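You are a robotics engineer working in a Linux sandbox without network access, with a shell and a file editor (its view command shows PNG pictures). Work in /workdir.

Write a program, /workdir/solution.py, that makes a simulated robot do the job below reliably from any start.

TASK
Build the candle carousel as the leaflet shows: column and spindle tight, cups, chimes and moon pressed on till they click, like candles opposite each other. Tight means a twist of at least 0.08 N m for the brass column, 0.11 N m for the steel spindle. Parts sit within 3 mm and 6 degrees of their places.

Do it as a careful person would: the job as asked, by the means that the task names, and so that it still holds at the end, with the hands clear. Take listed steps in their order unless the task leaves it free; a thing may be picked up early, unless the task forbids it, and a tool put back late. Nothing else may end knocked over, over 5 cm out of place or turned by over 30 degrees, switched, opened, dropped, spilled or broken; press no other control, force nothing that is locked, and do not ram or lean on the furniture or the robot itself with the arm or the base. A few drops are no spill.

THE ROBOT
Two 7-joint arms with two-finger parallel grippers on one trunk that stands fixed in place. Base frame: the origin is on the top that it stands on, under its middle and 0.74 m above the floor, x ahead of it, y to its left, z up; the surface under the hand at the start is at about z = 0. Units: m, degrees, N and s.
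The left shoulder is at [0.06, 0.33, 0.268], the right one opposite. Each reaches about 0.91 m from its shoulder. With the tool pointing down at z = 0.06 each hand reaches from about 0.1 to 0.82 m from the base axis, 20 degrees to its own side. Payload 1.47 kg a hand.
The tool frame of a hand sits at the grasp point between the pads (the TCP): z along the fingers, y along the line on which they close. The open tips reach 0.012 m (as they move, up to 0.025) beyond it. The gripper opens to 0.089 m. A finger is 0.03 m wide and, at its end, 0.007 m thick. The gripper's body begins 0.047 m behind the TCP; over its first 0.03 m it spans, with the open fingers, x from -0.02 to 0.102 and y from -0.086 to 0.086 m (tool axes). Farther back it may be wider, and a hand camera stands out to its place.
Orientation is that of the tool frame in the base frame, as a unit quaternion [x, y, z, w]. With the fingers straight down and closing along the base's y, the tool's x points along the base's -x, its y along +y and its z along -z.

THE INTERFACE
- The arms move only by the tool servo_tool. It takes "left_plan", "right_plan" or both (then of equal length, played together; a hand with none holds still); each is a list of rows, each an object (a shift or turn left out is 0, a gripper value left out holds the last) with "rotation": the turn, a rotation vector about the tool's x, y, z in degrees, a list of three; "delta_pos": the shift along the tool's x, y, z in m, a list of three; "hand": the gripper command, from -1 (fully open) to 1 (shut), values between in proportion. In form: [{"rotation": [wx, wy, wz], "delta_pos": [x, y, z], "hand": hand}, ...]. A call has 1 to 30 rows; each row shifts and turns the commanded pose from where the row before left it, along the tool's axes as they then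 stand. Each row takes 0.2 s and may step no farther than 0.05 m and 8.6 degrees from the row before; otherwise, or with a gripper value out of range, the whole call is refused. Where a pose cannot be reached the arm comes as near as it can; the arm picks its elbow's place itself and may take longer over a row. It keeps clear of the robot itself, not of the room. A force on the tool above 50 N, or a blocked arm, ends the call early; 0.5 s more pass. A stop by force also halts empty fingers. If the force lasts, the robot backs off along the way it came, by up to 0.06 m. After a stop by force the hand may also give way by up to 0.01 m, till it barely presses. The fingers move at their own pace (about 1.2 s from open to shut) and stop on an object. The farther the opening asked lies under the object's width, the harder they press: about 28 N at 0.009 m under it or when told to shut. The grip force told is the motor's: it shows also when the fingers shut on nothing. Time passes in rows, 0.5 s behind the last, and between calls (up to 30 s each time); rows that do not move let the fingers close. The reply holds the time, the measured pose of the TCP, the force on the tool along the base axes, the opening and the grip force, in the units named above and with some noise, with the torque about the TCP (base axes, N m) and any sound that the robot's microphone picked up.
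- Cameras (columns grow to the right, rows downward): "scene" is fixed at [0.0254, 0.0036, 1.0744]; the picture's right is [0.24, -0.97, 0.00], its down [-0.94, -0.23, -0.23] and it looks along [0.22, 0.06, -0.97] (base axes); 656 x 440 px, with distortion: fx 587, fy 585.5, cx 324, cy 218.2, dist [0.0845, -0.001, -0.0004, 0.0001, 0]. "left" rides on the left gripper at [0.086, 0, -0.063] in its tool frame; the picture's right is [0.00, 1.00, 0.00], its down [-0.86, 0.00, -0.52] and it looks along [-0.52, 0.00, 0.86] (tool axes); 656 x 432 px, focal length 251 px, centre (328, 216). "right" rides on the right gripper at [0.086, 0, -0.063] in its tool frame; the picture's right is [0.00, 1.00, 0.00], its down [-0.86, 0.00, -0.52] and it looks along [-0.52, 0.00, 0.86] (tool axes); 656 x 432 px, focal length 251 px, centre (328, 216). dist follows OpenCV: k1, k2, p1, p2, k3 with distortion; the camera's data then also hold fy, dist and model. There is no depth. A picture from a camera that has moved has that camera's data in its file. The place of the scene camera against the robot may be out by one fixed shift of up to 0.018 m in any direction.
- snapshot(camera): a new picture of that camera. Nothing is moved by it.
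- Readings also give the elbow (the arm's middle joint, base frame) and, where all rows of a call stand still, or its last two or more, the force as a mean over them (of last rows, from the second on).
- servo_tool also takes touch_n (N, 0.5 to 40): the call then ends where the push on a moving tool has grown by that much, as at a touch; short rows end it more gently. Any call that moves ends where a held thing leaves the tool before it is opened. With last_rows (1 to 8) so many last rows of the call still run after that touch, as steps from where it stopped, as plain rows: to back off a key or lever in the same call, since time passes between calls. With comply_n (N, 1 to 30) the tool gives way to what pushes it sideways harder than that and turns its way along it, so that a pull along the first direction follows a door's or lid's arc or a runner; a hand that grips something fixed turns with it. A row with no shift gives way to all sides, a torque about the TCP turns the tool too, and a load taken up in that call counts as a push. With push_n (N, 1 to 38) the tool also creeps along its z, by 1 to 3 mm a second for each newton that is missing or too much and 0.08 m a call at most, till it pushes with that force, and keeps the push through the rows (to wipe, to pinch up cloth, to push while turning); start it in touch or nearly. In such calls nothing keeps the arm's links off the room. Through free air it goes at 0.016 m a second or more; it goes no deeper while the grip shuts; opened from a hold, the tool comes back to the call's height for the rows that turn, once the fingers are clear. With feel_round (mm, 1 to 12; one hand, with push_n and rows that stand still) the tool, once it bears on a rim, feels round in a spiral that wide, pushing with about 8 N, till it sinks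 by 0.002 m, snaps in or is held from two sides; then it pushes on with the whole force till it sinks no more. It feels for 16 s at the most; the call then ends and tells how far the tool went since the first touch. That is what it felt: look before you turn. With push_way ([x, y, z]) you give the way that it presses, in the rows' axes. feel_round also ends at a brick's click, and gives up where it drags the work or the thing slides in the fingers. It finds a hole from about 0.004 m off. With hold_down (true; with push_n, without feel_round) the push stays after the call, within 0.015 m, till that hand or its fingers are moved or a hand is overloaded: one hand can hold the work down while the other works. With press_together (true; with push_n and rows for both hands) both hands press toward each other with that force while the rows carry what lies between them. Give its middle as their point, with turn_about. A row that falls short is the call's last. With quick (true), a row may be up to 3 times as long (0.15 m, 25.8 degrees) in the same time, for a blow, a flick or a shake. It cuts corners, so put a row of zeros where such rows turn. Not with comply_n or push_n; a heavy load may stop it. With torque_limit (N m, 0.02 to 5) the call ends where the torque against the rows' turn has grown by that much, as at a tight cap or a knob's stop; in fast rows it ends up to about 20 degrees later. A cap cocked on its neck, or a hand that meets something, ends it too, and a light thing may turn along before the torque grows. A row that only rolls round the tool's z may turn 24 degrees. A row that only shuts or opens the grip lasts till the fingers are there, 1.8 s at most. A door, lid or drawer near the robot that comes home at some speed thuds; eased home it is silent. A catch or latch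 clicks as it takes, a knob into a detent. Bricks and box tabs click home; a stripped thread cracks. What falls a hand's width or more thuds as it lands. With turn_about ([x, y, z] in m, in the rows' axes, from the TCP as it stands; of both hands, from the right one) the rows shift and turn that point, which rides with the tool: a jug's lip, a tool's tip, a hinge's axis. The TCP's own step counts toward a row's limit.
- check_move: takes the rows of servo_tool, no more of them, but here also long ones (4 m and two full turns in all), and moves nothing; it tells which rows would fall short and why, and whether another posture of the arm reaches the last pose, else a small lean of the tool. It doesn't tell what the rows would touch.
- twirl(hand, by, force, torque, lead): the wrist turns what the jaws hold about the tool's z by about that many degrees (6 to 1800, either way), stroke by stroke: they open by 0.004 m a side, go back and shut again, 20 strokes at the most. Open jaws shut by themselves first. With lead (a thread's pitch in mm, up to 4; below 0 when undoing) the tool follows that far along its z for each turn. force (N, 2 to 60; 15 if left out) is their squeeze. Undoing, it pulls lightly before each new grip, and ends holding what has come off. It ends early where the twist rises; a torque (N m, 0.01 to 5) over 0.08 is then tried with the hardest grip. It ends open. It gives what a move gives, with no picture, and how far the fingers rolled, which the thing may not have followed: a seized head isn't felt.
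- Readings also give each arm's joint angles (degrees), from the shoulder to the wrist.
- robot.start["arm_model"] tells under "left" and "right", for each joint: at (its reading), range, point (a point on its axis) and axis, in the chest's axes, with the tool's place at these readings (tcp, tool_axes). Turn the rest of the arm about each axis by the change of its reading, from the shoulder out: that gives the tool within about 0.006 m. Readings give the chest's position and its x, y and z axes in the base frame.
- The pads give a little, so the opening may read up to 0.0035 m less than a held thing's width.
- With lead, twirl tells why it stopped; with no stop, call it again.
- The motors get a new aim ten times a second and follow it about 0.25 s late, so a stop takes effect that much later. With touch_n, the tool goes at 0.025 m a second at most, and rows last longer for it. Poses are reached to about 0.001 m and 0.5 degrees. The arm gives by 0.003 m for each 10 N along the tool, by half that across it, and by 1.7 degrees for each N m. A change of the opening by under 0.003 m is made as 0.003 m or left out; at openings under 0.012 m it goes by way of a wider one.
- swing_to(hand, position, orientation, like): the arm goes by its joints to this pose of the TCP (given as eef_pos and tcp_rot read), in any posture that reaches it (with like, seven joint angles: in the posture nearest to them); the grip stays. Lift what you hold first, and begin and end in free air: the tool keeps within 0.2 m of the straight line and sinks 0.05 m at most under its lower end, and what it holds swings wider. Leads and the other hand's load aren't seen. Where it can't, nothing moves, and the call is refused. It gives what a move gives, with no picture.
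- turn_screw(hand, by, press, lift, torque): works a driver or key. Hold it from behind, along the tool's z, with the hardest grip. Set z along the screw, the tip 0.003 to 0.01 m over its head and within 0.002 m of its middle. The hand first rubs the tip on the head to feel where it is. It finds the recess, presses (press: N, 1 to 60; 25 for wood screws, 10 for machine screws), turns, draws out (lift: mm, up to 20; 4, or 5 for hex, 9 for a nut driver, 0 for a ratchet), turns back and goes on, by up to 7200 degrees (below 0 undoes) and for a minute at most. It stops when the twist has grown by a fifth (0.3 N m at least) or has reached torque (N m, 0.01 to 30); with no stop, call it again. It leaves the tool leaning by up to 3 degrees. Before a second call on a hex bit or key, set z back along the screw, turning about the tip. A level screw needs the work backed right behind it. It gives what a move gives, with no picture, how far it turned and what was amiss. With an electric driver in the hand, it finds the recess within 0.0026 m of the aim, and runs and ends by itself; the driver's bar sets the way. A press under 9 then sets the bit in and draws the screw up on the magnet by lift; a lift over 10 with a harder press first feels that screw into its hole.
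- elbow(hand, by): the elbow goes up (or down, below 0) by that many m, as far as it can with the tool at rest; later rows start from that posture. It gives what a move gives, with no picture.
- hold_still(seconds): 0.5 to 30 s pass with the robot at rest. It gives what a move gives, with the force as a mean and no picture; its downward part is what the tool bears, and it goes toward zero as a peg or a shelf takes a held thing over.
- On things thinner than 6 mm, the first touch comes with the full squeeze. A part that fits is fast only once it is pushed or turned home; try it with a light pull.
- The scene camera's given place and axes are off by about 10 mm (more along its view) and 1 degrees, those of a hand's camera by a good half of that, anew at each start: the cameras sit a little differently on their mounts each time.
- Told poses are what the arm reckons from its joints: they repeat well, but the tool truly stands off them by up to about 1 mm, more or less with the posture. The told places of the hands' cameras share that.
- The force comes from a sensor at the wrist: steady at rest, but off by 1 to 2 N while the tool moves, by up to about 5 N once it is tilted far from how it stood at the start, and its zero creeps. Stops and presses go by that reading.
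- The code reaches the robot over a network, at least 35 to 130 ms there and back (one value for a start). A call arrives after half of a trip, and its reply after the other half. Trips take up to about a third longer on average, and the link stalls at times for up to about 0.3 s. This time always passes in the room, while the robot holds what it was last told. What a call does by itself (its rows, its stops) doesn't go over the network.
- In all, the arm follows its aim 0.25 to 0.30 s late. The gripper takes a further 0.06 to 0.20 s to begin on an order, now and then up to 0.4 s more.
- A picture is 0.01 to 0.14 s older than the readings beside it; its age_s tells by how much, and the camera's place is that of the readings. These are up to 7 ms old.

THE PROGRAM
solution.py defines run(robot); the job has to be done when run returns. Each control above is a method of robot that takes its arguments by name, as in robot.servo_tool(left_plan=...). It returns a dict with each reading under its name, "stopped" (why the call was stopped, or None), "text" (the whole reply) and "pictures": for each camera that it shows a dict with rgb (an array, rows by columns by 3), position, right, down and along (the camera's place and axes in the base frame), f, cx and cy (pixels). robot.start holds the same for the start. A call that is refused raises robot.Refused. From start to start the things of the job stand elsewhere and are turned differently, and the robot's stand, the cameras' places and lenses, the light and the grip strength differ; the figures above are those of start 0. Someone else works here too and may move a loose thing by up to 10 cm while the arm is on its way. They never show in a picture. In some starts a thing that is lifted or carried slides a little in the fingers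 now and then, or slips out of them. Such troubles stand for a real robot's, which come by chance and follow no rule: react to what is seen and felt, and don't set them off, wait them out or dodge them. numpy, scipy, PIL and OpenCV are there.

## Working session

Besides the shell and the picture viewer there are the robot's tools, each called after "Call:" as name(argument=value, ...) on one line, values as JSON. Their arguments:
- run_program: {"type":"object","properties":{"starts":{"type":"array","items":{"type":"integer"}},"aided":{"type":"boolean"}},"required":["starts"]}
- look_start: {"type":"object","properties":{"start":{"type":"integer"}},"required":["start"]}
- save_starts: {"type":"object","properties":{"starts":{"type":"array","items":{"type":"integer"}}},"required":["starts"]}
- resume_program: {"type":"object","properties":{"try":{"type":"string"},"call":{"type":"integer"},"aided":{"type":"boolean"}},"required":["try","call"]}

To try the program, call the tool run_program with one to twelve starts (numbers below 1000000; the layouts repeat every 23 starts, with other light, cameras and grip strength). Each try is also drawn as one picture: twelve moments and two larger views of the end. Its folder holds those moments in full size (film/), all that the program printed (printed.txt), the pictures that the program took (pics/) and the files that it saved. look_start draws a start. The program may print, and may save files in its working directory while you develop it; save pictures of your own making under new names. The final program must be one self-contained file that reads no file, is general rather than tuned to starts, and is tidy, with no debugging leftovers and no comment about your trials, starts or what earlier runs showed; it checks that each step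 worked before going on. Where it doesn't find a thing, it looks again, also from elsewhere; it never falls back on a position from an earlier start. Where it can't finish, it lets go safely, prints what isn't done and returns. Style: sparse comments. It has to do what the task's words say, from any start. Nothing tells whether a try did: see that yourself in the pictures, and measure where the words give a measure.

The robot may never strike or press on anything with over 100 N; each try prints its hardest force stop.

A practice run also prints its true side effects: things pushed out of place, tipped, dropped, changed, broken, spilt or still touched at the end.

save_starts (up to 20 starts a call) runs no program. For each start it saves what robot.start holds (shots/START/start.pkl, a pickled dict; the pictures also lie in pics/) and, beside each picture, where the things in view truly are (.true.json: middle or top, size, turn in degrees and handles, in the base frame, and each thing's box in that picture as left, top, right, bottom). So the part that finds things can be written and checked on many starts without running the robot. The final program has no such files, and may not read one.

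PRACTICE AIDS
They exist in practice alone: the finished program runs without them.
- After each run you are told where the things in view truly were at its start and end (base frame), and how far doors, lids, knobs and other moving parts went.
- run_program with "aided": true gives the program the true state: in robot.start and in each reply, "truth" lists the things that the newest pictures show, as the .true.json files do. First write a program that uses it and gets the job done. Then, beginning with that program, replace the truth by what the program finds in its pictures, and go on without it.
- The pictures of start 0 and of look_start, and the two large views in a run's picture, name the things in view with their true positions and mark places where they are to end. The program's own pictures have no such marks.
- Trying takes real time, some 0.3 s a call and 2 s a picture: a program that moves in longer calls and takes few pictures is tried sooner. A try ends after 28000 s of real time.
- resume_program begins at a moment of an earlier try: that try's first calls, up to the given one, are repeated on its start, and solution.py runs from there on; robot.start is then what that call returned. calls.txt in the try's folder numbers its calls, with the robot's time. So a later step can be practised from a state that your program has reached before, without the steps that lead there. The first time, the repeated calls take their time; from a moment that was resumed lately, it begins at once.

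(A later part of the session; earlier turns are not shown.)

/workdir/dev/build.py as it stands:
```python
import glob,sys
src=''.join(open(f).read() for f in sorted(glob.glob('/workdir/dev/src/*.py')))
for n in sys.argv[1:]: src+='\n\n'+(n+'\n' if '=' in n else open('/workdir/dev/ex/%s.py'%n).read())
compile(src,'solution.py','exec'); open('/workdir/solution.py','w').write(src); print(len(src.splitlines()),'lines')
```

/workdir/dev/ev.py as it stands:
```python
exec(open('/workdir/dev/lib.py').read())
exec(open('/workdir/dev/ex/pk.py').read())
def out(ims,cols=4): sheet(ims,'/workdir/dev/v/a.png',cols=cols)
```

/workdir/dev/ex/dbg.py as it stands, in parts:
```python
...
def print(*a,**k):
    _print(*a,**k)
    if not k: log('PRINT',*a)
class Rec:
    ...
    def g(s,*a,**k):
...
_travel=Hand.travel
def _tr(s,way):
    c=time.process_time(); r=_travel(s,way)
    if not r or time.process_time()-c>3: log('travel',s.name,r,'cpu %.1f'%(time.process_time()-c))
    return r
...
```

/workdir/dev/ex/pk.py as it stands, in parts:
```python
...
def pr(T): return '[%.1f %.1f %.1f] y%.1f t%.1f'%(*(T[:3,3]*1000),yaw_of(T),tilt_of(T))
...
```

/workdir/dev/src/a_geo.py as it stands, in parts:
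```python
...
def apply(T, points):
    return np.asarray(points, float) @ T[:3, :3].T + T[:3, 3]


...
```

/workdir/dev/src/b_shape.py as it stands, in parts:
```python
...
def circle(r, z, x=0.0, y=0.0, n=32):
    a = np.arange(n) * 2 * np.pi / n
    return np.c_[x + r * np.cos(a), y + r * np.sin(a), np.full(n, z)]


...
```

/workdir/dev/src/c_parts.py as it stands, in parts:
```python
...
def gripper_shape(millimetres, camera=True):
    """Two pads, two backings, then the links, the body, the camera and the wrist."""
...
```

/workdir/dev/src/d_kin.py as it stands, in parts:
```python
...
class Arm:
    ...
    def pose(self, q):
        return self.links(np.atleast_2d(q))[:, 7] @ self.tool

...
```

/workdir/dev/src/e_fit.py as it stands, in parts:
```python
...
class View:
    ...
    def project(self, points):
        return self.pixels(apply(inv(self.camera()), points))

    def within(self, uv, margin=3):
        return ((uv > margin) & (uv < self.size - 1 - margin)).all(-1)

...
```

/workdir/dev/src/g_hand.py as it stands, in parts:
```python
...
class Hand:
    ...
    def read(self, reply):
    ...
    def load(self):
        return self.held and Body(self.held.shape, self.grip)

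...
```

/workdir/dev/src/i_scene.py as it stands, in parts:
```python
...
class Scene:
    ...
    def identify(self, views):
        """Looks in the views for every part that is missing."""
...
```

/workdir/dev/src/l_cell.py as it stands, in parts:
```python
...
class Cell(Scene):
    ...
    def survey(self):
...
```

Call:
run_program(starts=[0,1,3,4,13,14,19,20], aided=true)

```text
start 0: the program ran to its end; ended at 2 s after 3 calls; force stops 0; side effects: none; picture: runs/027_start0/film.png
truly, at the start (base frame, m): carousel base middle [0.259, 0.071, 0.013], turned -34.0 degrees; purple spell candle middle [0.205, 0.416, 0.054], turned -90.0 degrees; white spell candle middle [0.275, 0.416, 0.054], turned -90.0 degrees; purple spell candle middle [0.345, 0.416, 0.054], turned -90.0 degrees; white spell candle middle [0.415, 0.416, 0.054], turned -90.0 degrees; bell bar middle [0.172, -0.118, 0.028], turned 103.0 degrees; rotor hub middle [0.359, -0.094, 0.035], turned -27.0 degrees; rotor vane middle [0.071, -0.189, 0.01], turned -135.0 degrees; rotor vane middle [0.252, -0.273, 0.02], turned -90.0 degrees; rotor vane middle [0.31, -0.273, 0.02], turned -90.0 degrees; rotor vane middle [0.368, -0.273, 0.02], turned -90.0 degrees; rotor vane middle [0.468, -0.306, 0.01], turned -113.0 degrees; candle cup middle [0.205, 0.341, 0.032], turned -90.0 degrees; candle cup middle [0.275, 0.341, 0.032], turned -90.0 degrees; candle cup middle [0.345, 0.341, 0.032], turned -90.0 degrees; candle cup middle [0.415, 0.341, 0.032], turned -90.0 degrees
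truly, at the end (base frame, m): carousel base middle [0.259, 0.071, 0.013], turned -34.0 degrees; purple spell candle middle [0.205, 0.416, 0.054], turned -90.0 degrees; white spell candle middle [0.275, 0.416, 0.054], turned -90.0 degrees; purple spell candle middle [0.345, 0.416, 0.054], turned -90.0 degrees; white spell candle middle [0.415, 0.416, 0.054], turned -90.0 degrees; bell bar middle [0.172, -0.118, 0.028], turned 103.0 degrees; rotor hub middle [0.359, -0.094, 0.035], turned -27.0 degrees; rotor vane middle [0.071, -0.189, 0.01], turned -135.0 degrees; rotor vane middle [0.252, -0.273, 0.02], turned -90.0 degrees; rotor vane middle [0.31, -0.273, 0.02], turned -90.0 degrees; rotor vane middle [0.368, -0.273, 0.02], turned -90.0 degrees; rotor vane middle [0.468, -0.306, 0.01], turned -113.0 degrees; candle cup middle [0.205, 0.341, 0.032], turned -90.0 degrees; candle cup middle [0.275, 0.341, 0.032], turned -90.0 degrees; candle cup middle [0.345, 0.341, 0.032], turned -90.0 degrees; candle cup middle [0.415, 0.341, 0.032], turned -90.0 degrees
ERR TypeError('_tr() takes 2 positional arguments but 3 were given') [('run', 2339), ('run', 2197), ('build', 2175), ('survey', 1757), ('scan', 1747), ('look', 1723)]
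end: unfitted 20 calls 3 t 2 wall 3 cpu 1

start 1: the program ran to its end; ended at 7 s after 3 calls; force stops 0; side effects: none; picture: runs/027_start1/film.png
truly, at the start (base frame, m): carousel base middle [0.294, 0.037, 0.013], turned 124.0 degrees; purple spell candle middle [0.249, 0.358, 0.054], turned -88.0 degrees; white spell candle middle [0.319, 0.36, 0.054], turned -88.0 degrees; purple spell candle middle [0.388, 0.363, 0.054], turned -88.0 degrees; white spell candle middle [0.458, 0.365, 0.054], turned -88.0 degrees; bell bar middle [0.16, -0.207, 0.01], turned -54.0 degrees; rotor hub middle [0.425, -0.169, 0.035], turned -96.0 degrees; rotor vane middle [0.196, -0.358, 0.014], turned -48.0 degrees; rotor vane middle [0.302, -0.323, 0.02], turned -90.0 degrees; rotor vane middle [0.36, -0.323, 0.02], turned -90.0 degrees; rotor vane middle [0.465, -0.387, 0.01], turned 167.0 degrees; rotor vane middle [0.477, -0.229, 0.018], turned 180.0 degrees; candle cup middle [0.251, 0.283, 0.032], turned -88.0 degrees; candle cup middle [0.321, 0.285, 0.032], turned -88.0 degrees; candle cup middle [0.391, 0.288, 0.032], turned -88.0 degrees; candle cup middle [0.461, 0.29, 0.032], turned -88.0 degrees
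truly, at the end (base frame, m): carousel base middle [0.294, 0.037, 0.013], turned 124.0 degrees; purple spell candle middle [0.249, 0.358, 0.054], turned -88.0 degrees; white spell candle middle [0.319, 0.36, 0.054], turned -88.0 degrees; purple spell candle middle [0.388, 0.363, 0.054], turned -88.0 degrees; white spell candle middle [0.458, 0.365, 0.054], turned -88.0 degrees; bell bar middle [0.16, -0.207, 0.01], turned -54.0 degrees; rotor hub middle [0.425, -0.169, 0.035], turned -96.0 degrees; rotor vane middle [0.196, -0.358, 0.014], turned -48.0 degrees; rotor vane middle [0.302, -0.323, 0.02], turned -90.0 degrees; rotor vane middle [0.36, -0.323, 0.02], turned -90.0 degrees; rotor vane middle [0.465, -0.387, 0.01], turned 167.0 degrees; rotor vane middle [0.477, -0.229, 0.018], turned 180.0 degrees; candle cup middle [0.251, 0.283, 0.032], turned -88.0 degrees; candle cup middle [0.321, 0.285, 0.032], turned -88.0 degrees; candle cup middle [0.391, 0.288, 0.032], turned -88.0 degrees; candle cup middle [0.461, 0.29, 0.032], turned -88.0 degrees
ERR TypeError('_tr() takes 2 positional arguments but 3 were given') [('run', 2339), ('run', 2197), ('build', 2175), ('survey', 1757), ('scan', 1747), ('look', 1723)]
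end: unfitted 20 calls 3 t 7 wall 7 cpu 1

start 3: the program ran to its end; ended at 7 s after 3 calls; force stops 0; side effects: none; picture: runs/027_start3/film.png
truly, at the start (base frame, m): carousel base middle [0.333, 0.035, 0.013], turned 100.0 degrees; purple spell candle middle [0.255, 0.366, 0.054], turned -90.0 degrees; white spell candle middle [0.325, 0.366, 0.054], turned -90.0 degrees; purple spell candle middle [0.395, 0.366, 0.054], turned -90.0 degrees; white spell candle middle [0.465, 0.366, 0.054], turned -90.0 degrees; bell bar middle [0.172, -0.204, 0.019], turned 149.0 degrees; rotor hub middle [0.416, -0.167, 0.035], turned 170.0 degrees; rotor vane middle [0.171, -0.332, 0.01], turned -139.0 degrees; rotor vane middle [0.3, -0.31, 0.02], turned -90.0 degrees; rotor vane middle [0.358, -0.309, 0.02], turned -90.0 degrees; rotor vane middle [0.416, -0.308, 0.02], turned -89.0 degrees; rotor vane middle [0.498, -0.32, 0.014], turned 127.0 degrees; candle cup middle [0.255, 0.291, 0.032], turned -90.0 degrees; candle cup middle [0.325, 0.291, 0.032], turned -90.0 degrees; candle cup middle [0.395, 0.291, 0.032], turned -90.0 degrees; candle cup middle [0.465, 0.291, 0.032], turned -90.0 degrees
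truly, at the end (base frame, m): carousel base middle [0.333, 0.035, 0.013], turned 100.0 degrees; purple spell candle middle [0.255, 0.366, 0.054], turned -90.0 degrees; white spell candle middle [0.325, 0.366, 0.054], turned -90.0 degrees; purple spell candle middle [0.395, 0.366, 0.054], turned -90.0 degrees; white spell candle middle [0.465, 0.366, 0.054], turned -90.0 degrees; bell bar middle [0.172, -0.204, 0.019], turned 149.0 degrees; rotor hub middle [0.416, -0.167, 0.035], turned 170.0 degrees; rotor vane middle [0.171, -0.332, 0.01], turned -139.0 degrees; rotor vane middle [0.3, -0.31, 0.02], turned -90.0 degrees; rotor vane middle [0.358, -0.309, 0.02], turned -90.0 degrees; rotor vane middle [0.416, -0.308, 0.02], turned -89.0 degrees; rotor vane middle [0.498, -0.32, 0.014], turned 127.0 degrees; candle cup middle [0.255, 0.291, 0.032], turned -90.0 degrees; candle cup middle [0.325, 0.291, 0.032], turned -90.0 degrees; candle cup middle [0.395, 0.291, 0.032], turned -90.0 degrees; candle cup middle [0.465, 0.291, 0.032], turned -90.0 degrees
ERR TypeError('_tr() takes 2 positional arguments but 3 were given') [('run', 2339), ('run', 2197), ('build', 2175), ('survey', 1757), ('scan', 1747), ('look', 1723)]
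end: unfitted 20 calls 3 t 7 wall 8 cpu 1

start 4: the program ran to its end; ended at 3 s after 3 calls; force stops 0; side effects: none; picture: runs/027_start4/film.png
truly, at the start (base frame, m): carousel base middle [0.295, 0.047, 0.013], turned 4.0 degrees; purple spell candle middle [0.345, 0.416, 0.054], turned -90.0 degrees; white spell candle middle [0.415, 0.416, 0.054], turned -90.0 degrees; bell bar middle [0.135, -0.083, 0.02], turned -42.0 degrees; rotor hub middle [0.355, -0.134, 0.035], turned -90.0 degrees; rotor vane middle [0.018, -0.204, 0.01], turned 161.0 degrees; rotor vane middle [0.252, -0.273, 0.02], turned -90.0 degrees; rotor vane middle [0.31, -0.273, 0.02], turned -90.0 degrees; rotor vane middle [0.368, -0.273, 0.02], turned -90.0 degrees; rotor vane middle [0.455, -0.267, 0.014], turned -144.0 degrees; candle cup middle [0.205, 0.341, 0.032], turned -90.0 degrees; candle cup middle [0.275, 0.341, 0.032], turned -90.0 degrees; candle cup middle [0.345, 0.341, 0.032], turned -90.0 degrees; candle cup middle [0.415, 0.341, 0.032], turned -90.0 degrees; brass column middle [0.38, 0.261, 0.058], turned -90.0 degrees; steel spindle middle [0.27, 0.261, 0.044], turned -90.0 degrees
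truly, at the end (base frame, m): carousel base middle [0.295, 0.047, 0.013], turned 4.0 degrees; purple spell candle middle [0.205, 0.416, 0.054], turned -90.0 degrees; white spell candle middle [0.275, 0.416, 0.054], turned -90.0 degrees; purple spell candle middle [0.345, 0.416, 0.054], turned -90.0 degrees; white spell candle middle [0.415, 0.416, 0.054], turned -90.0 degrees; bell bar middle [0.135, -0.083, 0.02], turned -42.0 degrees; rotor hub middle [0.355, -0.134, 0.035], turned -90.0 degrees; rotor vane middle [0.018, -0.204, 0.01], turned 161.0 degrees; rotor vane middle [0.252, -0.273, 0.02], turned -90.0 degrees; rotor vane middle [0.31, -0.273, 0.02], turned -90.0 degrees; rotor vane middle [0.368, -0.273, 0.02], turned -90.0 degrees; rotor vane middle [0.455, -0.267, 0.014], turned -144.0 degrees; candle cup middle [0.205, 0.341, 0.032], turned -90.0 degrees; candle cup middle [0.275, 0.341, 0.032], turned -90.0 degrees; candle cup middle [0.345, 0.341, 0.032], turned -90.0 degrees; candle cup middle [0.415, 0.341, 0.032], turned -90.0 degrees
ERR TypeError('_tr() takes 2 positional arguments but 3 were given') [('run', 2339), ('run', 2197), ('build', 2175), ('survey', 1757), ('scan', 1747), ('look', 1723)]
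end: unfitted 20 calls 3 t 3 wall 4 cpu 1

start 13: the program ran to its end; ended at 8 s after 4 calls; force stops 0; side effects: none; picture: runs/027_start13/film.png
truly, at the start (base frame, m): carousel base middle [0.351, -0.123, 0.013], turned 6.0 degrees; white spell candle middle [0.325, 0.216, 0.054], turned -90.0 degrees; purple spell candle middle [0.395, 0.216, 0.054], turned -90.0 degrees; white spell candle middle [0.465, 0.216, 0.054], turned -90.0 degrees; bell bar middle [0.178, -0.37, 0.009], turned 81.0 degrees; rotor hub middle [0.493, -0.474, 0.035], turned 93.0 degrees; rotor vane middle [0.244, -0.473, 0.02], turned -90.0 degrees; rotor vane middle [0.148, -0.496, 0.01], turned -49.0 degrees; rotor vane middle [0.36, -0.473, 0.02], turned -90.0 degrees; rotor vane middle [0.418, -0.473, 0.02], turned -90.0 degrees; rotor vane middle [0.503, -0.405, 0.014], turned 173.0 degrees; candle cup middle [0.325, 0.141, 0.032], turned -90.0 degrees; candle cup middle [0.395, 0.141, 0.032], turned -90.0 degrees; candle cup middle [0.465, 0.141, 0.032], turned -90.0 degrees; brass column middle [0.43, 0.061, 0.058], turned -90.0 degrees; steel spindle middle [0.32, 0.061, 0.044], turned -90.0 degrees
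truly, at the end (base frame, m): carousel base middle [0.351, -0.123, 0.013], turned 6.0 degrees; white spell candle middle [0.325, 0.216, 0.054], turned -90.0 degrees; purple spell candle middle [0.395, 0.216, 0.054], turned -90.0 degrees; white spell candle middle [0.465, 0.216, 0.054], turned -90.0 degrees; bell bar middle [0.178, -0.37, 0.009], turned 81.0 degrees; rotor hub middle [0.493, -0.474, 0.035], turned 93.0 degrees; rotor vane middle [0.244, -0.473, 0.02], turned -90.0 degrees; rotor vane middle [0.148, -0.496, 0.01], turned -49.0 degrees; rotor vane middle [0.36, -0.473, 0.02], turned -90.0 degrees; rotor vane middle [0.418, -0.473, 0.02], turned -90.0 degrees; rotor vane middle [0.503, -0.405, 0.014], turned 173.0 degrees; candle cup middle [0.325, 0.141, 0.032], turned -90.0 degrees; candle cup middle [0.395, 0.141, 0.032], turned -90.0 degrees; candle cup middle [0.465, 0.141, 0.032], turned -90.0 degrees; brass column middle [0.43, 0.061, 0.058], turned -90.0 degrees; steel spindle middle [0.32, 0.061, 0.044], turned -90.0 degrees
ERR TypeError('_tr() takes 2 positional arguments but 3 were given') [('run', 2339), ('run', 2197), ('build', 2175), ('survey', 1757), ('scan', 1747), ('look', 1723)]
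end: unfitted 20 calls 4 t 8 wall 7 cpu 1

start 14: the program ran to its end; ended at 10 s after 5 calls; force stops 0; side effects: none; picture: runs/027_start14/film.png
truly, at the start (base frame, m): carousel base middle [0.368, -0.093, 0.013], turned -36.0 degrees; purple spell candle middle [0.247, 0.276, 0.054], turned -88.0 degrees; white spell candle middle [0.317, 0.278, 0.054], turned -88.0 degrees; purple spell candle middle [0.387, 0.28, 0.054], turned -88.0 degrees; white spell candle middle [0.457, 0.282, 0.054], turned -88.0 degrees; bell bar middle [0.197, -0.236, 0.01], turned 76.0 degrees; rotor hub middle [0.471, -0.323, 0.035], turned 71.0 degrees; rotor vane middle [0.128, -0.477, 0.01], turned -141.0 degrees; rotor vane middle [0.302, -0.423, 0.02], turned -90.0 degrees; rotor vane middle [0.36, -0.423, 0.02], turned -90.0 degrees; rotor vane middle [0.418, -0.423, 0.02], turned -90.0 degrees; rotor vane middle [0.476, -0.423, 0.02], turned -90.0 degrees; candle cup middle [0.25, 0.201, 0.032], turned -88.0 degrees; candle cup middle [0.32, 0.203, 0.032], turned -88.0 degrees; candle cup middle [0.389, 0.205, 0.032], turned -88.0 degrees; candle cup middle [0.459, 0.207, 0.032], turned -88.0 degrees
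truly, at the end (base frame, m): carousel base middle [0.368, -0.093, 0.013], turned -36.0 degrees; purple spell candle middle [0.247, 0.276, 0.054], turned -88.0 degrees; white spell candle middle [0.317, 0.278, 0.054], turned -88.0 degrees; purple spell candle middle [0.387, 0.28, 0.054], turned -88.0 degrees; white spell candle middle [0.457, 0.282, 0.054], turned -88.0 degrees; bell bar middle [0.197, -0.236, 0.01], turned 76.0 degrees; rotor hub middle [0.471, -0.323, 0.035], turned 71.0 degrees; rotor vane middle [0.128, -0.477, 0.01], turned -141.0 degrees; rotor vane middle [0.302, -0.423, 0.02], turned -90.0 degrees; rotor vane middle [0.36, -0.423, 0.02], turned -90.0 degrees; rotor vane middle [0.418, -0.423, 0.02], turned -90.0 degrees; rotor vane middle [0.476, -0.423, 0.02], turned -90.0 degrees; candle cup middle [0.25, 0.201, 0.032], turned -88.0 degrees; candle cup middle [0.32, 0.203, 0.032], turned -88.0 degrees; candle cup middle [0.389, 0.205, 0.032], turned -88.0 degrees; candle cup middle [0.459, 0.207, 0.032], turned -88.0 degrees
ERR TypeError('_tr() takes 2 positional arguments but 3 were given') [('run', 2339), ('run', 2197), ('build', 2175), ('survey', 1757), ('scan', 1747), ('look', 1723)]
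end: unfitted 20 calls 5 t 10 wall 9 cpu 1

start 19: the program ran to its end; ended at 7 s after 3 calls; force stops 0; side effects: none; picture: runs/027_start19/film.png
truly, at the start (base frame, m): carousel base middle [0.303, -0.001, 0.013], turned 117.0 degrees; purple spell candle middle [0.254, 0.372, 0.054], turned -91.0 degrees; white spell candle middle [0.324, 0.37, 0.054], turned -91.0 degrees; purple spell candle middle [0.394, 0.369, 0.054], turned -91.0 degrees; white spell candle middle [0.464, 0.367, 0.054], turned -91.0 degrees; bell bar middle [0.168, -0.223, 0.01], turned 41.0 degrees; rotor hub middle [0.474, -0.203, 0.035], turned 7.0 degrees; rotor vane middle [0.208, -0.362, 0.014], turned -10.0 degrees; rotor vane middle [0.302, -0.323, 0.02], turned -90.0 degrees; rotor vane middle [0.36, -0.323, 0.02], turned -90.0 degrees; rotor vane middle [0.418, -0.323, 0.02], turned -90.0 degrees; rotor vane middle [0.52, -0.374, 0.006], turned 43.0 degrees; candle cup middle [0.252, 0.297, 0.032], turned -91.0 degrees; candle cup middle [0.322, 0.295, 0.032], turned -91.0 degrees; candle cup middle [0.392, 0.294, 0.032], turned -91.0 degrees; candle cup middle [0.462, 0.292, 0.032], turned -91.0 degrees
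truly, at the end (base frame, m): carousel base middle [0.303, -0.001, 0.013], turned 117.0 degrees; purple spell candle middle [0.254, 0.372, 0.054], turned -91.0 degrees; white spell candle middle [0.324, 0.37, 0.054], turned -91.0 degrees; purple spell candle middle [0.394, 0.369, 0.054], turned -91.0 degrees; white spell candle middle [0.464, 0.367, 0.054], turned -91.0 degrees; bell bar middle [0.168, -0.223, 0.01], turned 41.0 degrees; rotor hub middle [0.474, -0.203, 0.035], turned 7.0 degrees; rotor vane middle [0.208, -0.362, 0.014], turned -10.0 degrees; rotor vane middle [0.302, -0.323, 0.02], turned -90.0 degrees; rotor vane middle [0.36, -0.323, 0.02], turned -90.0 degrees; rotor vane middle [0.418, -0.323, 0.02], turned -90.0 degrees; rotor vane middle [0.52, -0.374, 0.006], turned 43.0 degrees; candle cup middle [0.252, 0.297, 0.032], turned -91.0 degrees; candle cup middle [0.322, 0.295, 0.032], turned -91.0 degrees; candle cup middle [0.392, 0.294, 0.032], turned -91.0 degrees; candle cup middle [0.462, 0.292, 0.032], turned -91.0 degrees
ERR TypeError('_tr() takes 2 positional arguments but 3 were given') [('run', 2339), ('run', 2197), ('build', 2175), ('survey', 1757), ('scan', 1747), ('look', 1723)]
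end: unfitted 20 calls 3 t 7 wall 6 cpu 1

start 20: the program ran to its end; ended at 8 s after 4 calls; force stops 0; side effects: none; picture: runs/027_start20/film.png
truly, at the start (base frame, m): carousel base middle [0.339, -0.151, 0.013], turned 79.0 degrees; purple spell candle middle [0.254, 0.213, 0.054], turned -91.0 degrees; white spell candle middle [0.324, 0.211, 0.054], turned -91.0 degrees; purple spell candle middle [0.394, 0.21, 0.054], turned -91.0 degrees; white spell candle middle [0.464, 0.208, 0.054], turned -91.0 degrees; bell bar middle [0.179, -0.341, 0.01], turned -114.0 degrees; rotor hub middle [0.4, -0.382, 0.035], turned 86.0 degrees; rotor vane middle [0.083, -0.432, 0.01], turned -83.0 degrees; rotor vane middle [0.287, -0.504, 0.018], turned 59.0 degrees; rotor vane middle [0.358, -0.507, 0.018], turned 64.0 degrees; rotor vane middle [0.418, -0.473, 0.02], turned -90.0 degrees; rotor vane middle [0.476, -0.473, 0.02], turned -90.0 degrees; candle cup middle [0.252, 0.138, 0.032], turned -91.0 degrees; candle cup middle [0.322, 0.136, 0.032], turned -91.0 degrees; candle cup middle [0.392, 0.135, 0.032], turned -91.0 degrees; candle cup middle [0.462, 0.133, 0.032], turned -91.0 degrees
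truly, at the end (base frame, m): carousel base middle [0.339, -0.151, 0.013], turned 79.0 degrees; purple spell candle middle [0.254, 0.213, 0.054], turned -91.0 degrees; white spell candle middle [0.324, 0.211, 0.054], turned -91.0 degrees; purple spell candle middle [0.394, 0.21, 0.054], turned -91.0 degrees; white spell candle middle [0.464, 0.208, 0.054], turned -91.0 degrees; bell bar middle [0.179, -0.341, 0.01], turned -114.0 degrees; rotor hub middle [0.4, -0.382, 0.035], turned 86.0 degrees; rotor vane middle [0.083, -0.432, 0.01], turned -83.0 degrees; rotor vane middle [0.287, -0.504, 0.018], turned 59.0 degrees; rotor vane middle [0.358, -0.507, 0.018], turned 64.0 degrees; rotor vane middle [0.418, -0.473, 0.02], turned -90.0 degrees; rotor vane middle [0.476, -0.473, 0.02], turned -90.0 degrees; candle cup middle [0.252, 0.138, 0.032], turned -91.0 degrees; candle cup middle [0.322, 0.136, 0.032], turned -91.0 degrees; candle cup middle [0.392, 0.135, 0.032], turned -91.0 degrees; candle cup middle [0.462, 0.133, 0.032], turned -91.0 degrees
ERR TypeError('_tr() takes 2 positional arguments but 3 were given') [('run', 2339), ('run', 2197), ('build', 2175), ('survey', 1757), ('scan', 1747), ('look', 1723)]
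end: unfitted 20 calls 4 t 8 wall 8 cpu 1
```

```bash
cd /workdir && sed -i 's/^def _tr(s,way):/def _tr(s,way,*a):/; s/r=_travel(s,way)/r=_travel(s,way,*a)/' dev/ex/dbg.py && rm -rf runs/027_* && python3 dev/build.py pk dbg "CAP=2500" "MOST=8" && python3 -m pyflakes solution.py 2>&1 | head
```

```text
2347 lines
python3.13: No module named pyflakes
```

Call:
run_program(starts=[0,1,4,13,14,19], aided=true)

```text
start 0: the program ran to its end; ended at 1963 s after 1177 calls; force stops 0; side effects: none; picture: runs/028_start0/film.png
truly, at the start (base frame, m): carousel base middle [0.259, 0.071, 0.013], turned -34.0 degrees; purple spell candle middle [0.205, 0.416, 0.054], turned -90.0 degrees; white spell candle middle [0.275, 0.416, 0.054], turned -90.0 degrees; purple spell candle middle [0.345, 0.416, 0.054], turned -90.0 degrees; white spell candle middle [0.415, 0.416, 0.054], turned -90.0 degrees; bell bar middle [0.172, -0.118, 0.028], turned 103.0 degrees; rotor hub middle [0.359, -0.094, 0.035], turned -27.0 degrees; rotor vane middle [0.071, -0.189, 0.01], turned -135.0 degrees; rotor vane middle [0.252, -0.273, 0.02], turned -90.0 degrees; rotor vane middle [0.31, -0.273, 0.02], turned -90.0 degrees; rotor vane middle [0.368, -0.273, 0.02], turned -90.0 degrees; rotor vane middle [0.468, -0.306, 0.01], turned -113.0 degrees; candle cup middle [0.205, 0.341, 0.032], turned -90.0 degrees; candle cup middle [0.275, 0.341, 0.032], turned -90.0 degrees; candle cup middle [0.345, 0.341, 0.032], turned -90.0 degrees; candle cup middle [0.415, 0.341, 0.032], turned -90.0 degrees
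truly, at the end (base frame, m): carousel base middle [0.259, 0.071, 0.013], turned -34.0 degrees; purple spell candle middle [0.205, 0.416, 0.054], turned -90.0 degrees; white spell candle middle [0.275, 0.416, 0.054], turned -90.0 degrees; purple spell candle middle [0.345, 0.416, 0.054], turned -90.0 degrees; white spell candle middle [0.415, 0.416, 0.054], turned -90.0 degrees; bell bar middle [0.259, 0.071, 0.099], turned 51.0 degrees; rotor hub middle [0.359, -0.094, 0.035], turned -27.0 degrees; rotor vane middle [0.071, -0.189, 0.01], turned -135.0 degrees; rotor vane middle [0.252, -0.273, 0.02], turned -90.0 degrees; rotor vane middle [0.31, -0.273, 0.02], turned -90.0 degrees; rotor vane middle [0.368, -0.273, 0.02], turned -90.0 degrees; rotor vane middle [0.468, -0.306, 0.01], turned -113.0 degrees; candle cup middle [0.4, 0.14, 0.014], turned -86.0 degrees; candle cup middle [0.27, 0.014, 0.028], turned -9.0 degrees; candle cup middle [0.34, 0.3, 0.032], turned -89.0 degrees; candle cup middle [0.247, 0.128, 0.028], turned 32.0 degrees
cup: the cup doesn't come to lie well; trying again
cup: the cup doesn't come to lie well; trying again
cup: the cup doesn't come to lie well; trying again
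cup: the cup doesn't come to lie well; trying again
cup: the cup doesn't come to lie well; trying again
cup: the cup doesn't come to lie well; trying again
ERR TimeoutError('cap') [('inspect', 1768), ('look_round', 1736), ('look', 1725), ('line', 927), ('servo', 914), ('call', 1696)]
end: unfitted 13 calls 1162 t 1963 wall 2502 cpu 233

start 1: the program ran to its end; ended at 1756 s after 1155 calls; force stops 0; side effects: cc vane1 is still touched; picture: runs/028_start1/film.png
truly, at the start (base frame, m): carousel base middle [0.294, 0.037, 0.013], turned 124.0 degrees; purple spell candle middle [0.249, 0.358, 0.054], turned -88.0 degrees; white spell candle middle [0.319, 0.36, 0.054], turned -88.0 degrees; purple spell candle middle [0.388, 0.363, 0.054], turned -88.0 degrees; white spell candle middle [0.458, 0.365, 0.054], turned -88.0 degrees; bell bar middle [0.16, -0.207, 0.01], turned -54.0 degrees; rotor hub middle [0.425, -0.169, 0.035], turned -96.0 degrees; rotor vane middle [0.196, -0.358, 0.014], turned -48.0 degrees; rotor vane middle [0.302, -0.323, 0.02], turned -90.0 degrees; rotor vane middle [0.36, -0.323, 0.02], turned -90.0 degrees; rotor vane middle [0.465, -0.387, 0.01], turned 167.0 degrees; rotor vane middle [0.477, -0.229, 0.018], turned 180.0 degrees; candle cup middle [0.251, 0.283, 0.032], turned -88.0 degrees; candle cup middle [0.321, 0.285, 0.032], turned -88.0 degrees; candle cup middle [0.391, 0.288, 0.032], turned -88.0 degrees; candle cup middle [0.461, 0.29, 0.032], turned -88.0 degrees
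truly, at the end (base frame, m): carousel base middle [0.294, 0.037, 0.013], turned 124.0 degrees; purple spell candle middle [0.351, 0.026, 0.077], turned -70.0 degrees; white spell candle middle [0.282, -0.02, 0.077], turned -153.0 degrees; purple spell candle middle [0.237, 0.049, 0.077], turned 162.0 degrees; white spell candle middle [0.305, 0.094, 0.077], turned -114.0 degrees; bell bar middle [0.294, 0.038, 0.099], turned -57.0 degrees; rotor hub middle [0.294, 0.037, 0.175], turned -86.0 degrees; rotor vane middle [0.336, 0.071, 0.176], turned 40.0 degrees; rotor vane middle [0.283, -0.012, 0.192], turned -104.0 degrees; rotor vane middle [0.34, 0.009, 0.175], turned -32.0 degrees; rotor vane middle [0.465, -0.386, 0.01], turned 167.0 degrees; rotor vane middle [0.241, 0.034, 0.18], turned -176.0 degrees; candle cup middle [0.282, -0.02, 0.028], turned -110.0 degrees; candle cup middle [0.305, 0.094, 0.028], turned 6.0 degrees; candle cup middle [0.351, 0.026, 0.028], turned -1.0 degrees; brass column middle [0.294, 0.037, 0.064], turned -117.0 degrees
vane: the carousel doesn't stand still; trying again
vane: the carousel doesn't stand still; trying again
ERR TimeoutError('cap') [('place', 2137), ('insert', 2059), ('move', 930), ('line', 927), ('servo', 914), ('call', 1696)]
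end: unfitted 3 calls 1147 t 1756 wall 2502 cpu 166

start 4: the program ran to its end; ended at 102 s after 42 calls; force stops 1, the hardest at 162 N; side effects: none; picture: runs/028_start4/film.png
truly, at the start (base frame, m): carousel base middle [0.295, 0.047, 0.013], turned 4.0 degrees; purple spell candle middle [0.345, 0.416, 0.054], turned -90.0 degrees; white spell candle middle [0.415, 0.416, 0.054], turned -90.0 degrees; bell bar middle [0.135, -0.083, 0.02], turned -42.0 degrees; rotor hub middle [0.355, -0.134, 0.035], turned -90.0 degrees; rotor vane middle [0.018, -0.204, 0.01], turned 161.0 degrees; rotor vane middle [0.252, -0.273, 0.02], turned -90.0 degrees; rotor vane middle [0.31, -0.273, 0.02], turned -90.0 degrees; rotor vane middle [0.368, -0.273, 0.02], turned -90.0 degrees; rotor vane middle [0.455, -0.267, 0.014], turned -144.0 degrees; candle cup middle [0.205, 0.341, 0.032], turned -90.0 degrees; candle cup middle [0.275, 0.341, 0.032], turned -90.0 degrees; candle cup middle [0.345, 0.341, 0.032], turned -90.0 degrees; candle cup middle [0.415, 0.341, 0.032], turned -90.0 degrees; brass column middle [0.38, 0.261, 0.058], turned -90.0 degrees; steel spindle middle [0.27, 0.261, 0.044], turned -90.0 degrees
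truly, at the end (base frame, m): carousel base middle [0.295, 0.047, 0.013], turned 4.0 degrees; purple spell candle middle [0.205, 0.416, 0.054], turned -90.0 degrees; white spell candle middle [0.275, 0.416, 0.054], turned -90.0 degrees; purple spell candle middle [0.345, 0.416, 0.054], turned -90.0 degrees; white spell candle middle [0.415, 0.416, 0.054], turned -90.0 degrees; bell bar middle [0.135, -0.083, 0.02], turned -42.0 degrees; rotor hub middle [0.355, -0.134, 0.035], turned -90.0 degrees; rotor vane middle [0.018, -0.204, 0.01], turned 161.0 degrees; rotor vane middle [0.252, -0.273, 0.02], turned -90.0 degrees; rotor vane middle [0.31, -0.273, 0.02], turned -90.0 degrees; rotor vane middle [0.368, -0.273, 0.02], turned -90.0 degrees; rotor vane middle [0.455, -0.267, 0.014], turned -144.0 degrees; candle cup middle [0.205, 0.341, 0.032], turned -90.0 degrees; candle cup middle [0.275, 0.341, 0.032], turned -90.0 degrees; candle cup middle [0.345, 0.341, 0.032], turned -90.0 degrees; candle cup middle [0.415, 0.341, 0.032], turned -90.0 degrees
Giving up: the left hand was stopped: stopped (left hand): the force on the tool passed its limit at 162 N (the readings are from after the stop); the commanded pose is now the measured one. Not fitted: column, bar, spindle, chime, chime, cup, cup, cup, cup, purple candle, purple candle, white candle, white candle, hub, vane, vane, vane, vane, vane, moon.
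end: unfitted 20 calls 42 t 102 wall 181 cpu 37

start 13: the program ran to its end; ended at 1716 s after 1187 calls; force stops 0; side effects: none; picture: runs/028_start13/film.png
truly, at the start (base frame, m): carousel base middle [0.351, -0.123, 0.013], turned 6.0 degrees; white spell candle middle [0.325, 0.216, 0.054], turned -90.0 degrees; purple spell candle middle [0.395, 0.216, 0.054], turned -90.0 degrees; white spell candle middle [0.465, 0.216, 0.054], turned -90.0 degrees; bell bar middle [0.178, -0.37, 0.009], turned 81.0 degrees; rotor hub middle [0.493, -0.474, 0.035], turned 93.0 degrees; rotor vane middle [0.244, -0.473, 0.02], turned -90.0 degrees; rotor vane middle [0.148, -0.496, 0.01], turned -49.0 degrees; rotor vane middle [0.36, -0.473, 0.02], turned -90.0 degrees; rotor vane middle [0.418, -0.473, 0.02], turned -90.0 degrees; rotor vane middle [0.503, -0.405, 0.014], turned 173.0 degrees; candle cup middle [0.325, 0.141, 0.032], turned -90.0 degrees; candle cup middle [0.395, 0.141, 0.032], turned -90.0 degrees; candle cup middle [0.465, 0.141, 0.032], turned -90.0 degrees; brass column middle [0.43, 0.061, 0.058], turned -90.0 degrees; steel spindle middle [0.32, 0.061, 0.044], turned -90.0 degrees
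truly, at the end (base frame, m): carousel base middle [0.351, -0.123, 0.013], turned 6.0 degrees; purple spell candle middle [0.315, -0.168, 0.077], turned -83.0 degrees; white spell candle middle [0.306, -0.087, 0.077], turned -39.0 degrees; purple spell candle middle [0.387, -0.078, 0.077], turned -81.0 degrees; white spell candle middle [0.397, -0.159, 0.077], turned 8.0 degrees; bell bar middle [0.351, -0.123, 0.099], turned 5.0 degrees; rotor hub middle [0.351, -0.123, 0.175], turned 99.0 degrees; rotor vane middle [0.404, -0.115, 0.175], turned 9.0 degrees; rotor vane middle [0.192, -0.162, 0.01], turned -50.0 degrees; rotor vane middle [0.361, -0.071, 0.178], turned 81.0 degrees; rotor vane middle [0.314, -0.161, 0.178], turned -135.0 degrees; rotor vane middle [0.376, -0.171, 0.175], turned -63.0 degrees; candle cup middle [0.397, -0.159, 0.028], turned -155.0 degrees; candle cup middle [0.306, -0.087, 0.028], turned -137.0 degrees; candle cup middle [0.387, -0.078, 0.028], turned -25.0 degrees; candle cup middle [0.315, -0.168, 0.028], turned -156.0 degrees
chime: the chime slipped out of the fingers; trying again
cup: the cup didn't click; trying again
white candle: the left hand found no free way; trying again
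vane: the vane isn't in its seat; trying again
ERR TimeoutError('cap') [('_tr', 2314), ('travel', 1014), ('<genexpr>', 1014), ('glide', 992), ('swing', 977), ('call', 1696)]
end: unfitted 2 calls 1186 t 1716 wall 2500 cpu 117

start 14: the program ran to its end; ended at 1784 s after 1166 calls; force stops 6, the hardest at 74 N; side effects: cc board2 is still touched; cc vane4 is still touched; picture: runs/028_start14/film.png
truly, at the start (base frame, m): carousel base middle [0.368, -0.093, 0.013], turned -36.0 degrees; purple spell candle middle [0.247, 0.276, 0.054], turned -88.0 degrees; white spell candle middle [0.317, 0.278, 0.054], turned -88.0 degrees; purple spell candle middle [0.387, 0.28, 0.054], turned -88.0 degrees; white spell candle middle [0.457, 0.282, 0.054], turned -88.0 degrees; bell bar middle [0.197, -0.236, 0.01], turned 76.0 degrees; rotor hub middle [0.471, -0.323, 0.035], turned 71.0 degrees; rotor vane middle [0.128, -0.477, 0.01], turned -141.0 degrees; rotor vane middle [0.302, -0.423, 0.02], turned -90.0 degrees; rotor vane middle [0.36, -0.423, 0.02], turned -90.0 degrees; rotor vane middle [0.418, -0.423, 0.02], turned -90.0 degrees; rotor vane middle [0.476, -0.423, 0.02], turned -90.0 degrees; candle cup middle [0.25, 0.201, 0.032], turned -88.0 degrees; candle cup middle [0.32, 0.203, 0.032], turned -88.0 degrees; candle cup middle [0.389, 0.205, 0.032], turned -88.0 degrees; candle cup middle [0.459, 0.207, 0.032], turned -88.0 degrees
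truly, at the end (base frame, m): purple spell candle middle [0.359, -0.034, 0.077], turned -72.0 degrees; white spell candle middle [0.424, -0.085, 0.077], turned -164.0 degrees; white spell candle middle [0.309, -0.099, 0.077], turned -8.0 degrees; bell bar middle [0.367, -0.092, 0.099], turned 46.0 degrees; rotor hub middle [0.367, -0.092, 0.175], turned 74.0 degrees; rotor vane middle [0.347, 0.167, 0.028], turned -155.0 degrees; rotor vane middle [0.369, -0.145, 0.175], turned -88.0 degrees; rotor vane middle [0.334, -0.05, 0.18], turned 128.0 degrees; rotor vane middle [0.418, -0.107, 0.176], turned -16.0 degrees; rotor vane middle [0.419, -0.159, 0.077], turned 102.0 degrees; candle cup middle [0.36, -0.034, 0.028], turned 157.0 degrees; brass column middle [0.367, -0.092, 0.064], turned -96.0 degrees; steel spindle middle [0.367, -0.092, 0.14], turned -100.0 degrees; copper chime middle [0.395, -0.062, 0.111], turned -134.0 degrees; copper chime middle [0.339, -0.122, 0.112], turned -145.0 degrees; rotor board middle [0.38, -0.252, 0.033], turned -70.0 degrees
chime: the chime slipped out of the fingers; trying again
vane: the vane slipped out of the fingers; trying again
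vane: the carousel wasn't found; trying again
vane: the right hand was stopped: stopped in row 5 (right hand): the force on the tool passed its limit at 64 N (the readings are from after the stop); the commanded pose is now the measured one; trying again
vane: the right hand was stopped: stopped in row 4 (right hand): the force on the tool passed its limit at 50 N (the readings are from after the stop); the commanded pose is now the measured one; trying again
vane: the right hand was stopped: stopped in row 5 (right hand): the force on the tool passed its limit at 72 N (the readings are from after the stop); the commanded pose is now the measured one; trying again
vane: the right hand was stopped: stopped in row 5 (right hand): the force on the tool passed its limit at 60 N (the readings are from after the stop); the commanded pose is now the measured one; trying again
vane: the right hand was stopped: stopped in row 4 (right hand): the force on the tool passed its limit at 50 N (the readings are from after the stop); the commanded pose is now the measured one; trying again
vane: the right hand was stopped: stopped in row 5 (right hand): the force on the tool passed its limit at 74 N (the readings are from after the stop); the commanded pose is now the measured one; trying again
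ERR TimeoutError('troubles') [('run', 2339), ('run', 2197), ('build', 2180), ('counted', 2334)]
end: unfitted 3 calls 1166 t 1784 wall 2496 cpu 153

start 19: the program ran to its end; ended at 1755 s after 1146 calls; force stops 0; side effects: none; picture: runs/028_start19/film.png
truly, at the start (base frame, m): carousel base middle [0.303, -0.001, 0.013], turned 117.0 degrees; purple spell candle middle [0.254, 0.372, 0.054], turned -91.0 degrees; white spell candle middle [0.324, 0.37, 0.054], turned -91.0 degrees; purple spell candle middle [0.394, 0.369, 0.054], turned -91.0 degrees; white spell candle middle [0.464, 0.367, 0.054], turned -91.0 degrees; bell bar middle [0.168, -0.223, 0.01], turned 41.0 degrees; rotor hub middle [0.474, -0.203, 0.035], turned 7.0 degrees; rotor vane middle [0.208, -0.362, 0.014], turned -10.0 degrees; rotor vane middle [0.302, -0.323, 0.02], turned -90.0 degrees; rotor vane middle [0.36, -0.323, 0.02], turned -90.0 degrees; rotor vane middle [0.418, -0.323, 0.02], turned -90.0 degrees; rotor vane middle [0.52, -0.374, 0.006], turned 43.0 degrees; candle cup middle [0.252, 0.297, 0.032], turned -91.0 degrees; candle cup middle [0.322, 0.295, 0.032], turned -91.0 degrees; candle cup middle [0.392, 0.294, 0.032], turned -91.0 degrees; candle cup middle [0.462, 0.292, 0.032], turned -91.0 degrees
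truly, at the end (base frame, m): carousel base middle [0.303, -0.001, 0.013], turned 117.0 degrees; purple spell candle middle [0.285, -0.056, 0.077], turned -176.0 degrees; white spell candle middle [0.248, 0.017, 0.077], turned 14.0 degrees; purple spell candle middle [0.321, 0.055, 0.077], turned -163.0 degrees; white spell candle middle [0.359, -0.019, 0.077], turned -150.0 degrees; bell bar middle [0.303, -0.001, 0.099], turned 26.0 degrees; rotor hub middle [0.303, -0.001, 0.175], turned 36.0 degrees; rotor vane middle [0.335, -0.044, 0.176], turned -54.0 degrees; rotor vane middle [0.354, 0.016, 0.177], turned 19.0 degrees; rotor vane middle [0.253, 0.015, 0.179], turned 162.0 degrees; rotor vane middle [0.273, -0.044, 0.177], turned -126.0 degrees; rotor vane middle [0.303, 0.052, 0.178], turned 90.0 degrees; candle cup middle [0.248, 0.017, 0.028], turned 147.0 degrees; candle cup middle [0.321, 0.054, 0.028], turned 120.0 degrees; candle cup middle [0.358, -0.019, 0.028], turned -36.0 degrees; candle cup middle [0.285, -0.056, 0.028], turned -27.0 degrees
vane: the vane doesn't come to lie well; trying again
end: unfitted 0 calls 1138 t 1755 wall 2444 cpu 131
```

```bash
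cd /workdir
tail -8 runs/028_start4/log.txt | cut -c1-260; grep -n 'travel\|REFUSED' runs/028_start4/log.txt | cut -c1-200 | tail -5
```

```text
#41 t99   . swing l [614.6 338.7 208.9] F [-5.7  0.4  3. ] Mz 0.18 o 88.7 q [-17  22   5  95  32  74  54] off 15 !! stops so far: 1, the hardest at 162 N | stopped (left hand): the force on the tool passed its limit at 162 N (the readings are from after the st
#41 t99 < inspect TROUBLE the left hand was stopped: stopped (left hand): the force on the tool passed its limit at 162 N (the readings are from after the stop); the commanded pose is now the measured one
#41 t99 < search TROUBLE the left hand was stopped: stopped (left hand): the force on the tool passed its limit at 162 N (the readings are from after the stop); the commanded pose is now the measured one
#41 t99 < survey TROUBLE the left hand was stopped: stopped (left hand): the force on the tool passed its limit at 162 N (the readings are from after the stop); the commanded pose is now the measured one
#41 t99 PRINT Giving up: the left hand was stopped: stopped (left hand): the force on the tool passed its limit at 162 N (the readings are from after the stop); the commanded pose is now the measured one. Not fitted: column, bar, spindle, chime, chime, cup, cu
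#41 t99 > recover
#42 t102   . swing l [300.  319.7 299.3] F [-0.2 -0.7 -0.3] Mz 0.01 o 88.7 q [ -5 -49   5 144   4  85 148] off 1 !! stops so far: 1, the hardest at 162 N
#42 t102 PRINT end: unfitted 20 calls 42 t 102 wall 181 cpu 37
```

View /workdir/runs/028_start19/film.png

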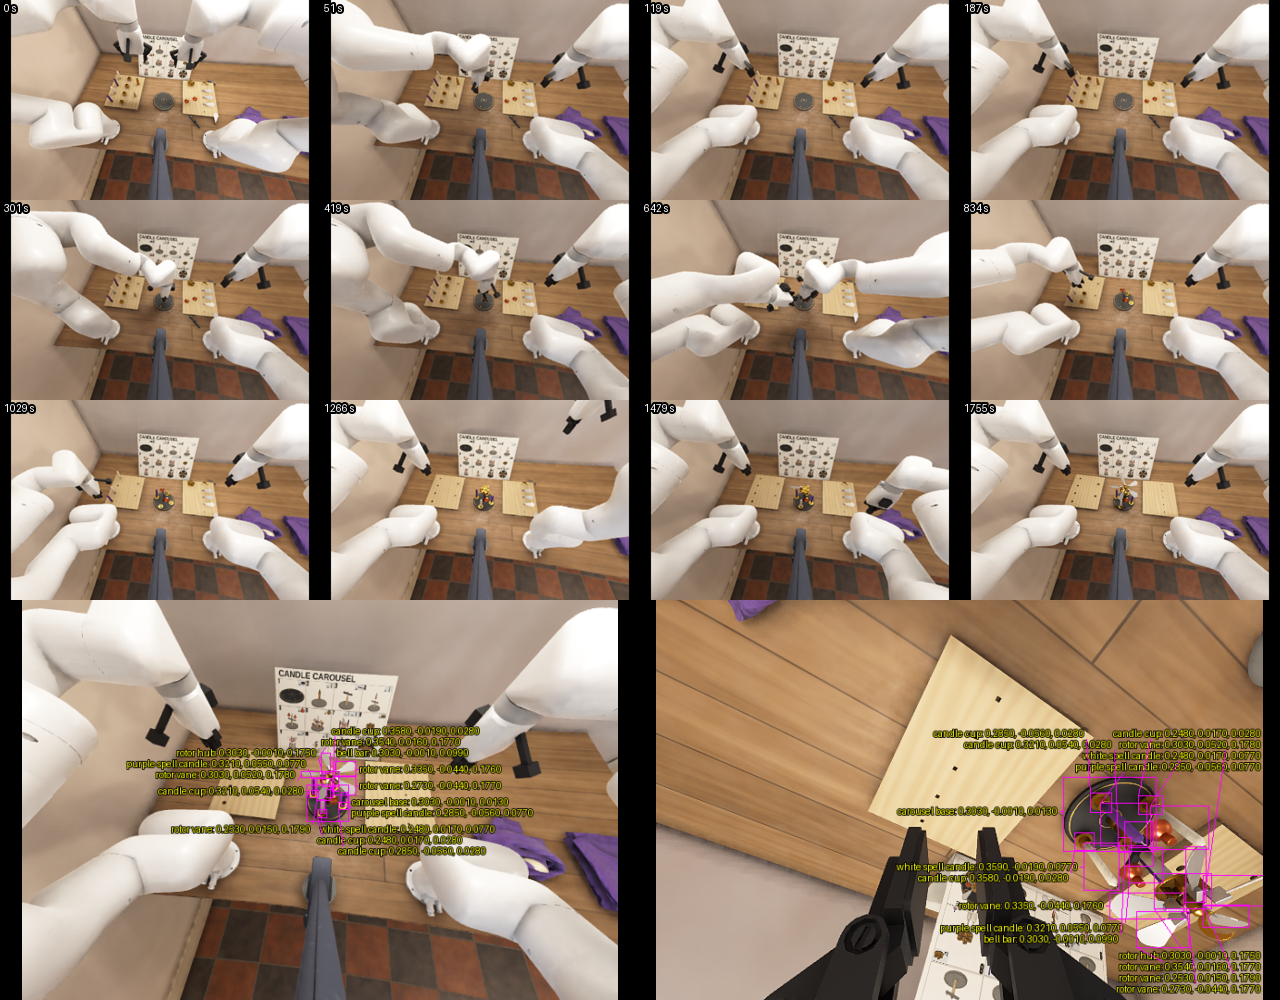

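```bash
cd /workdir && tail -14 runs/028_start4/log.txt | head -7 | cut -c1-200; cat > /tmp/t.py <<'E'
exec(open('/workdir/dev/ev.py').read())
c,a,k=load('028_start4/ev/*identify.pkl'); V=a[0]
print('leaflet',pr(c.leaflet.T),'wall',c.wall.T[1,3],[pr(b.T) for b in c.boards])
h=c.hands['left']; T=h.arm.pose(np.array([-17,22,5,95,32,74,54.]))[0]; g=apply(T,gripper_shape(89).corners); print(g.min(0),g.max(0))
ims=[]
for v in V[9:]:
    im=v.rgb[:,:,::-1].astype(np.uint8).copy()
    for x in (0.6,0.7,0.8):
        for y in np.arange(-0.5,0.7,0.02):
            u=v.project(np.array([x,y,0])); 
            if v.within(u): cv2.circle(im,tuple(u.astype(int)),2,(255,0,0) if x!=0.7 else (0,0,255),-1)
    ims.append(im)
out([ims[i] for i in (3,4)],2)
E
python3 /tmp/t.py
```

```text
#40 t67 > locate_fixtures
#40 t67 < locate_fixtures True cpu 3.3
#40 t67 > search
#40 t67 > identify
#40 t67 < identify 18 views, missing [] cpu 30.6
#40 t67 > inspect vane
#41 t99   . swing l [614.6 338.7 208.9] F [-5.7  0.4  3. ] Mz 0.18 o 88.7 q [-17  22   5  95  32  74  54] off 15 !! stops so far: 1, the hardest at 162 N | stopped (left hand): the force on the tool p
leaflet [486.5 31.9 1.3] y0.2 t0.0 wall 0.6460000000000002 ['[309.5 340.7 -0.5] y0.0 t0.0', '[310.0 -208.4 -0.8] y0.1 t0.0']
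[0.53 0.3  0.19] [0.7  0.52 0.47]
```

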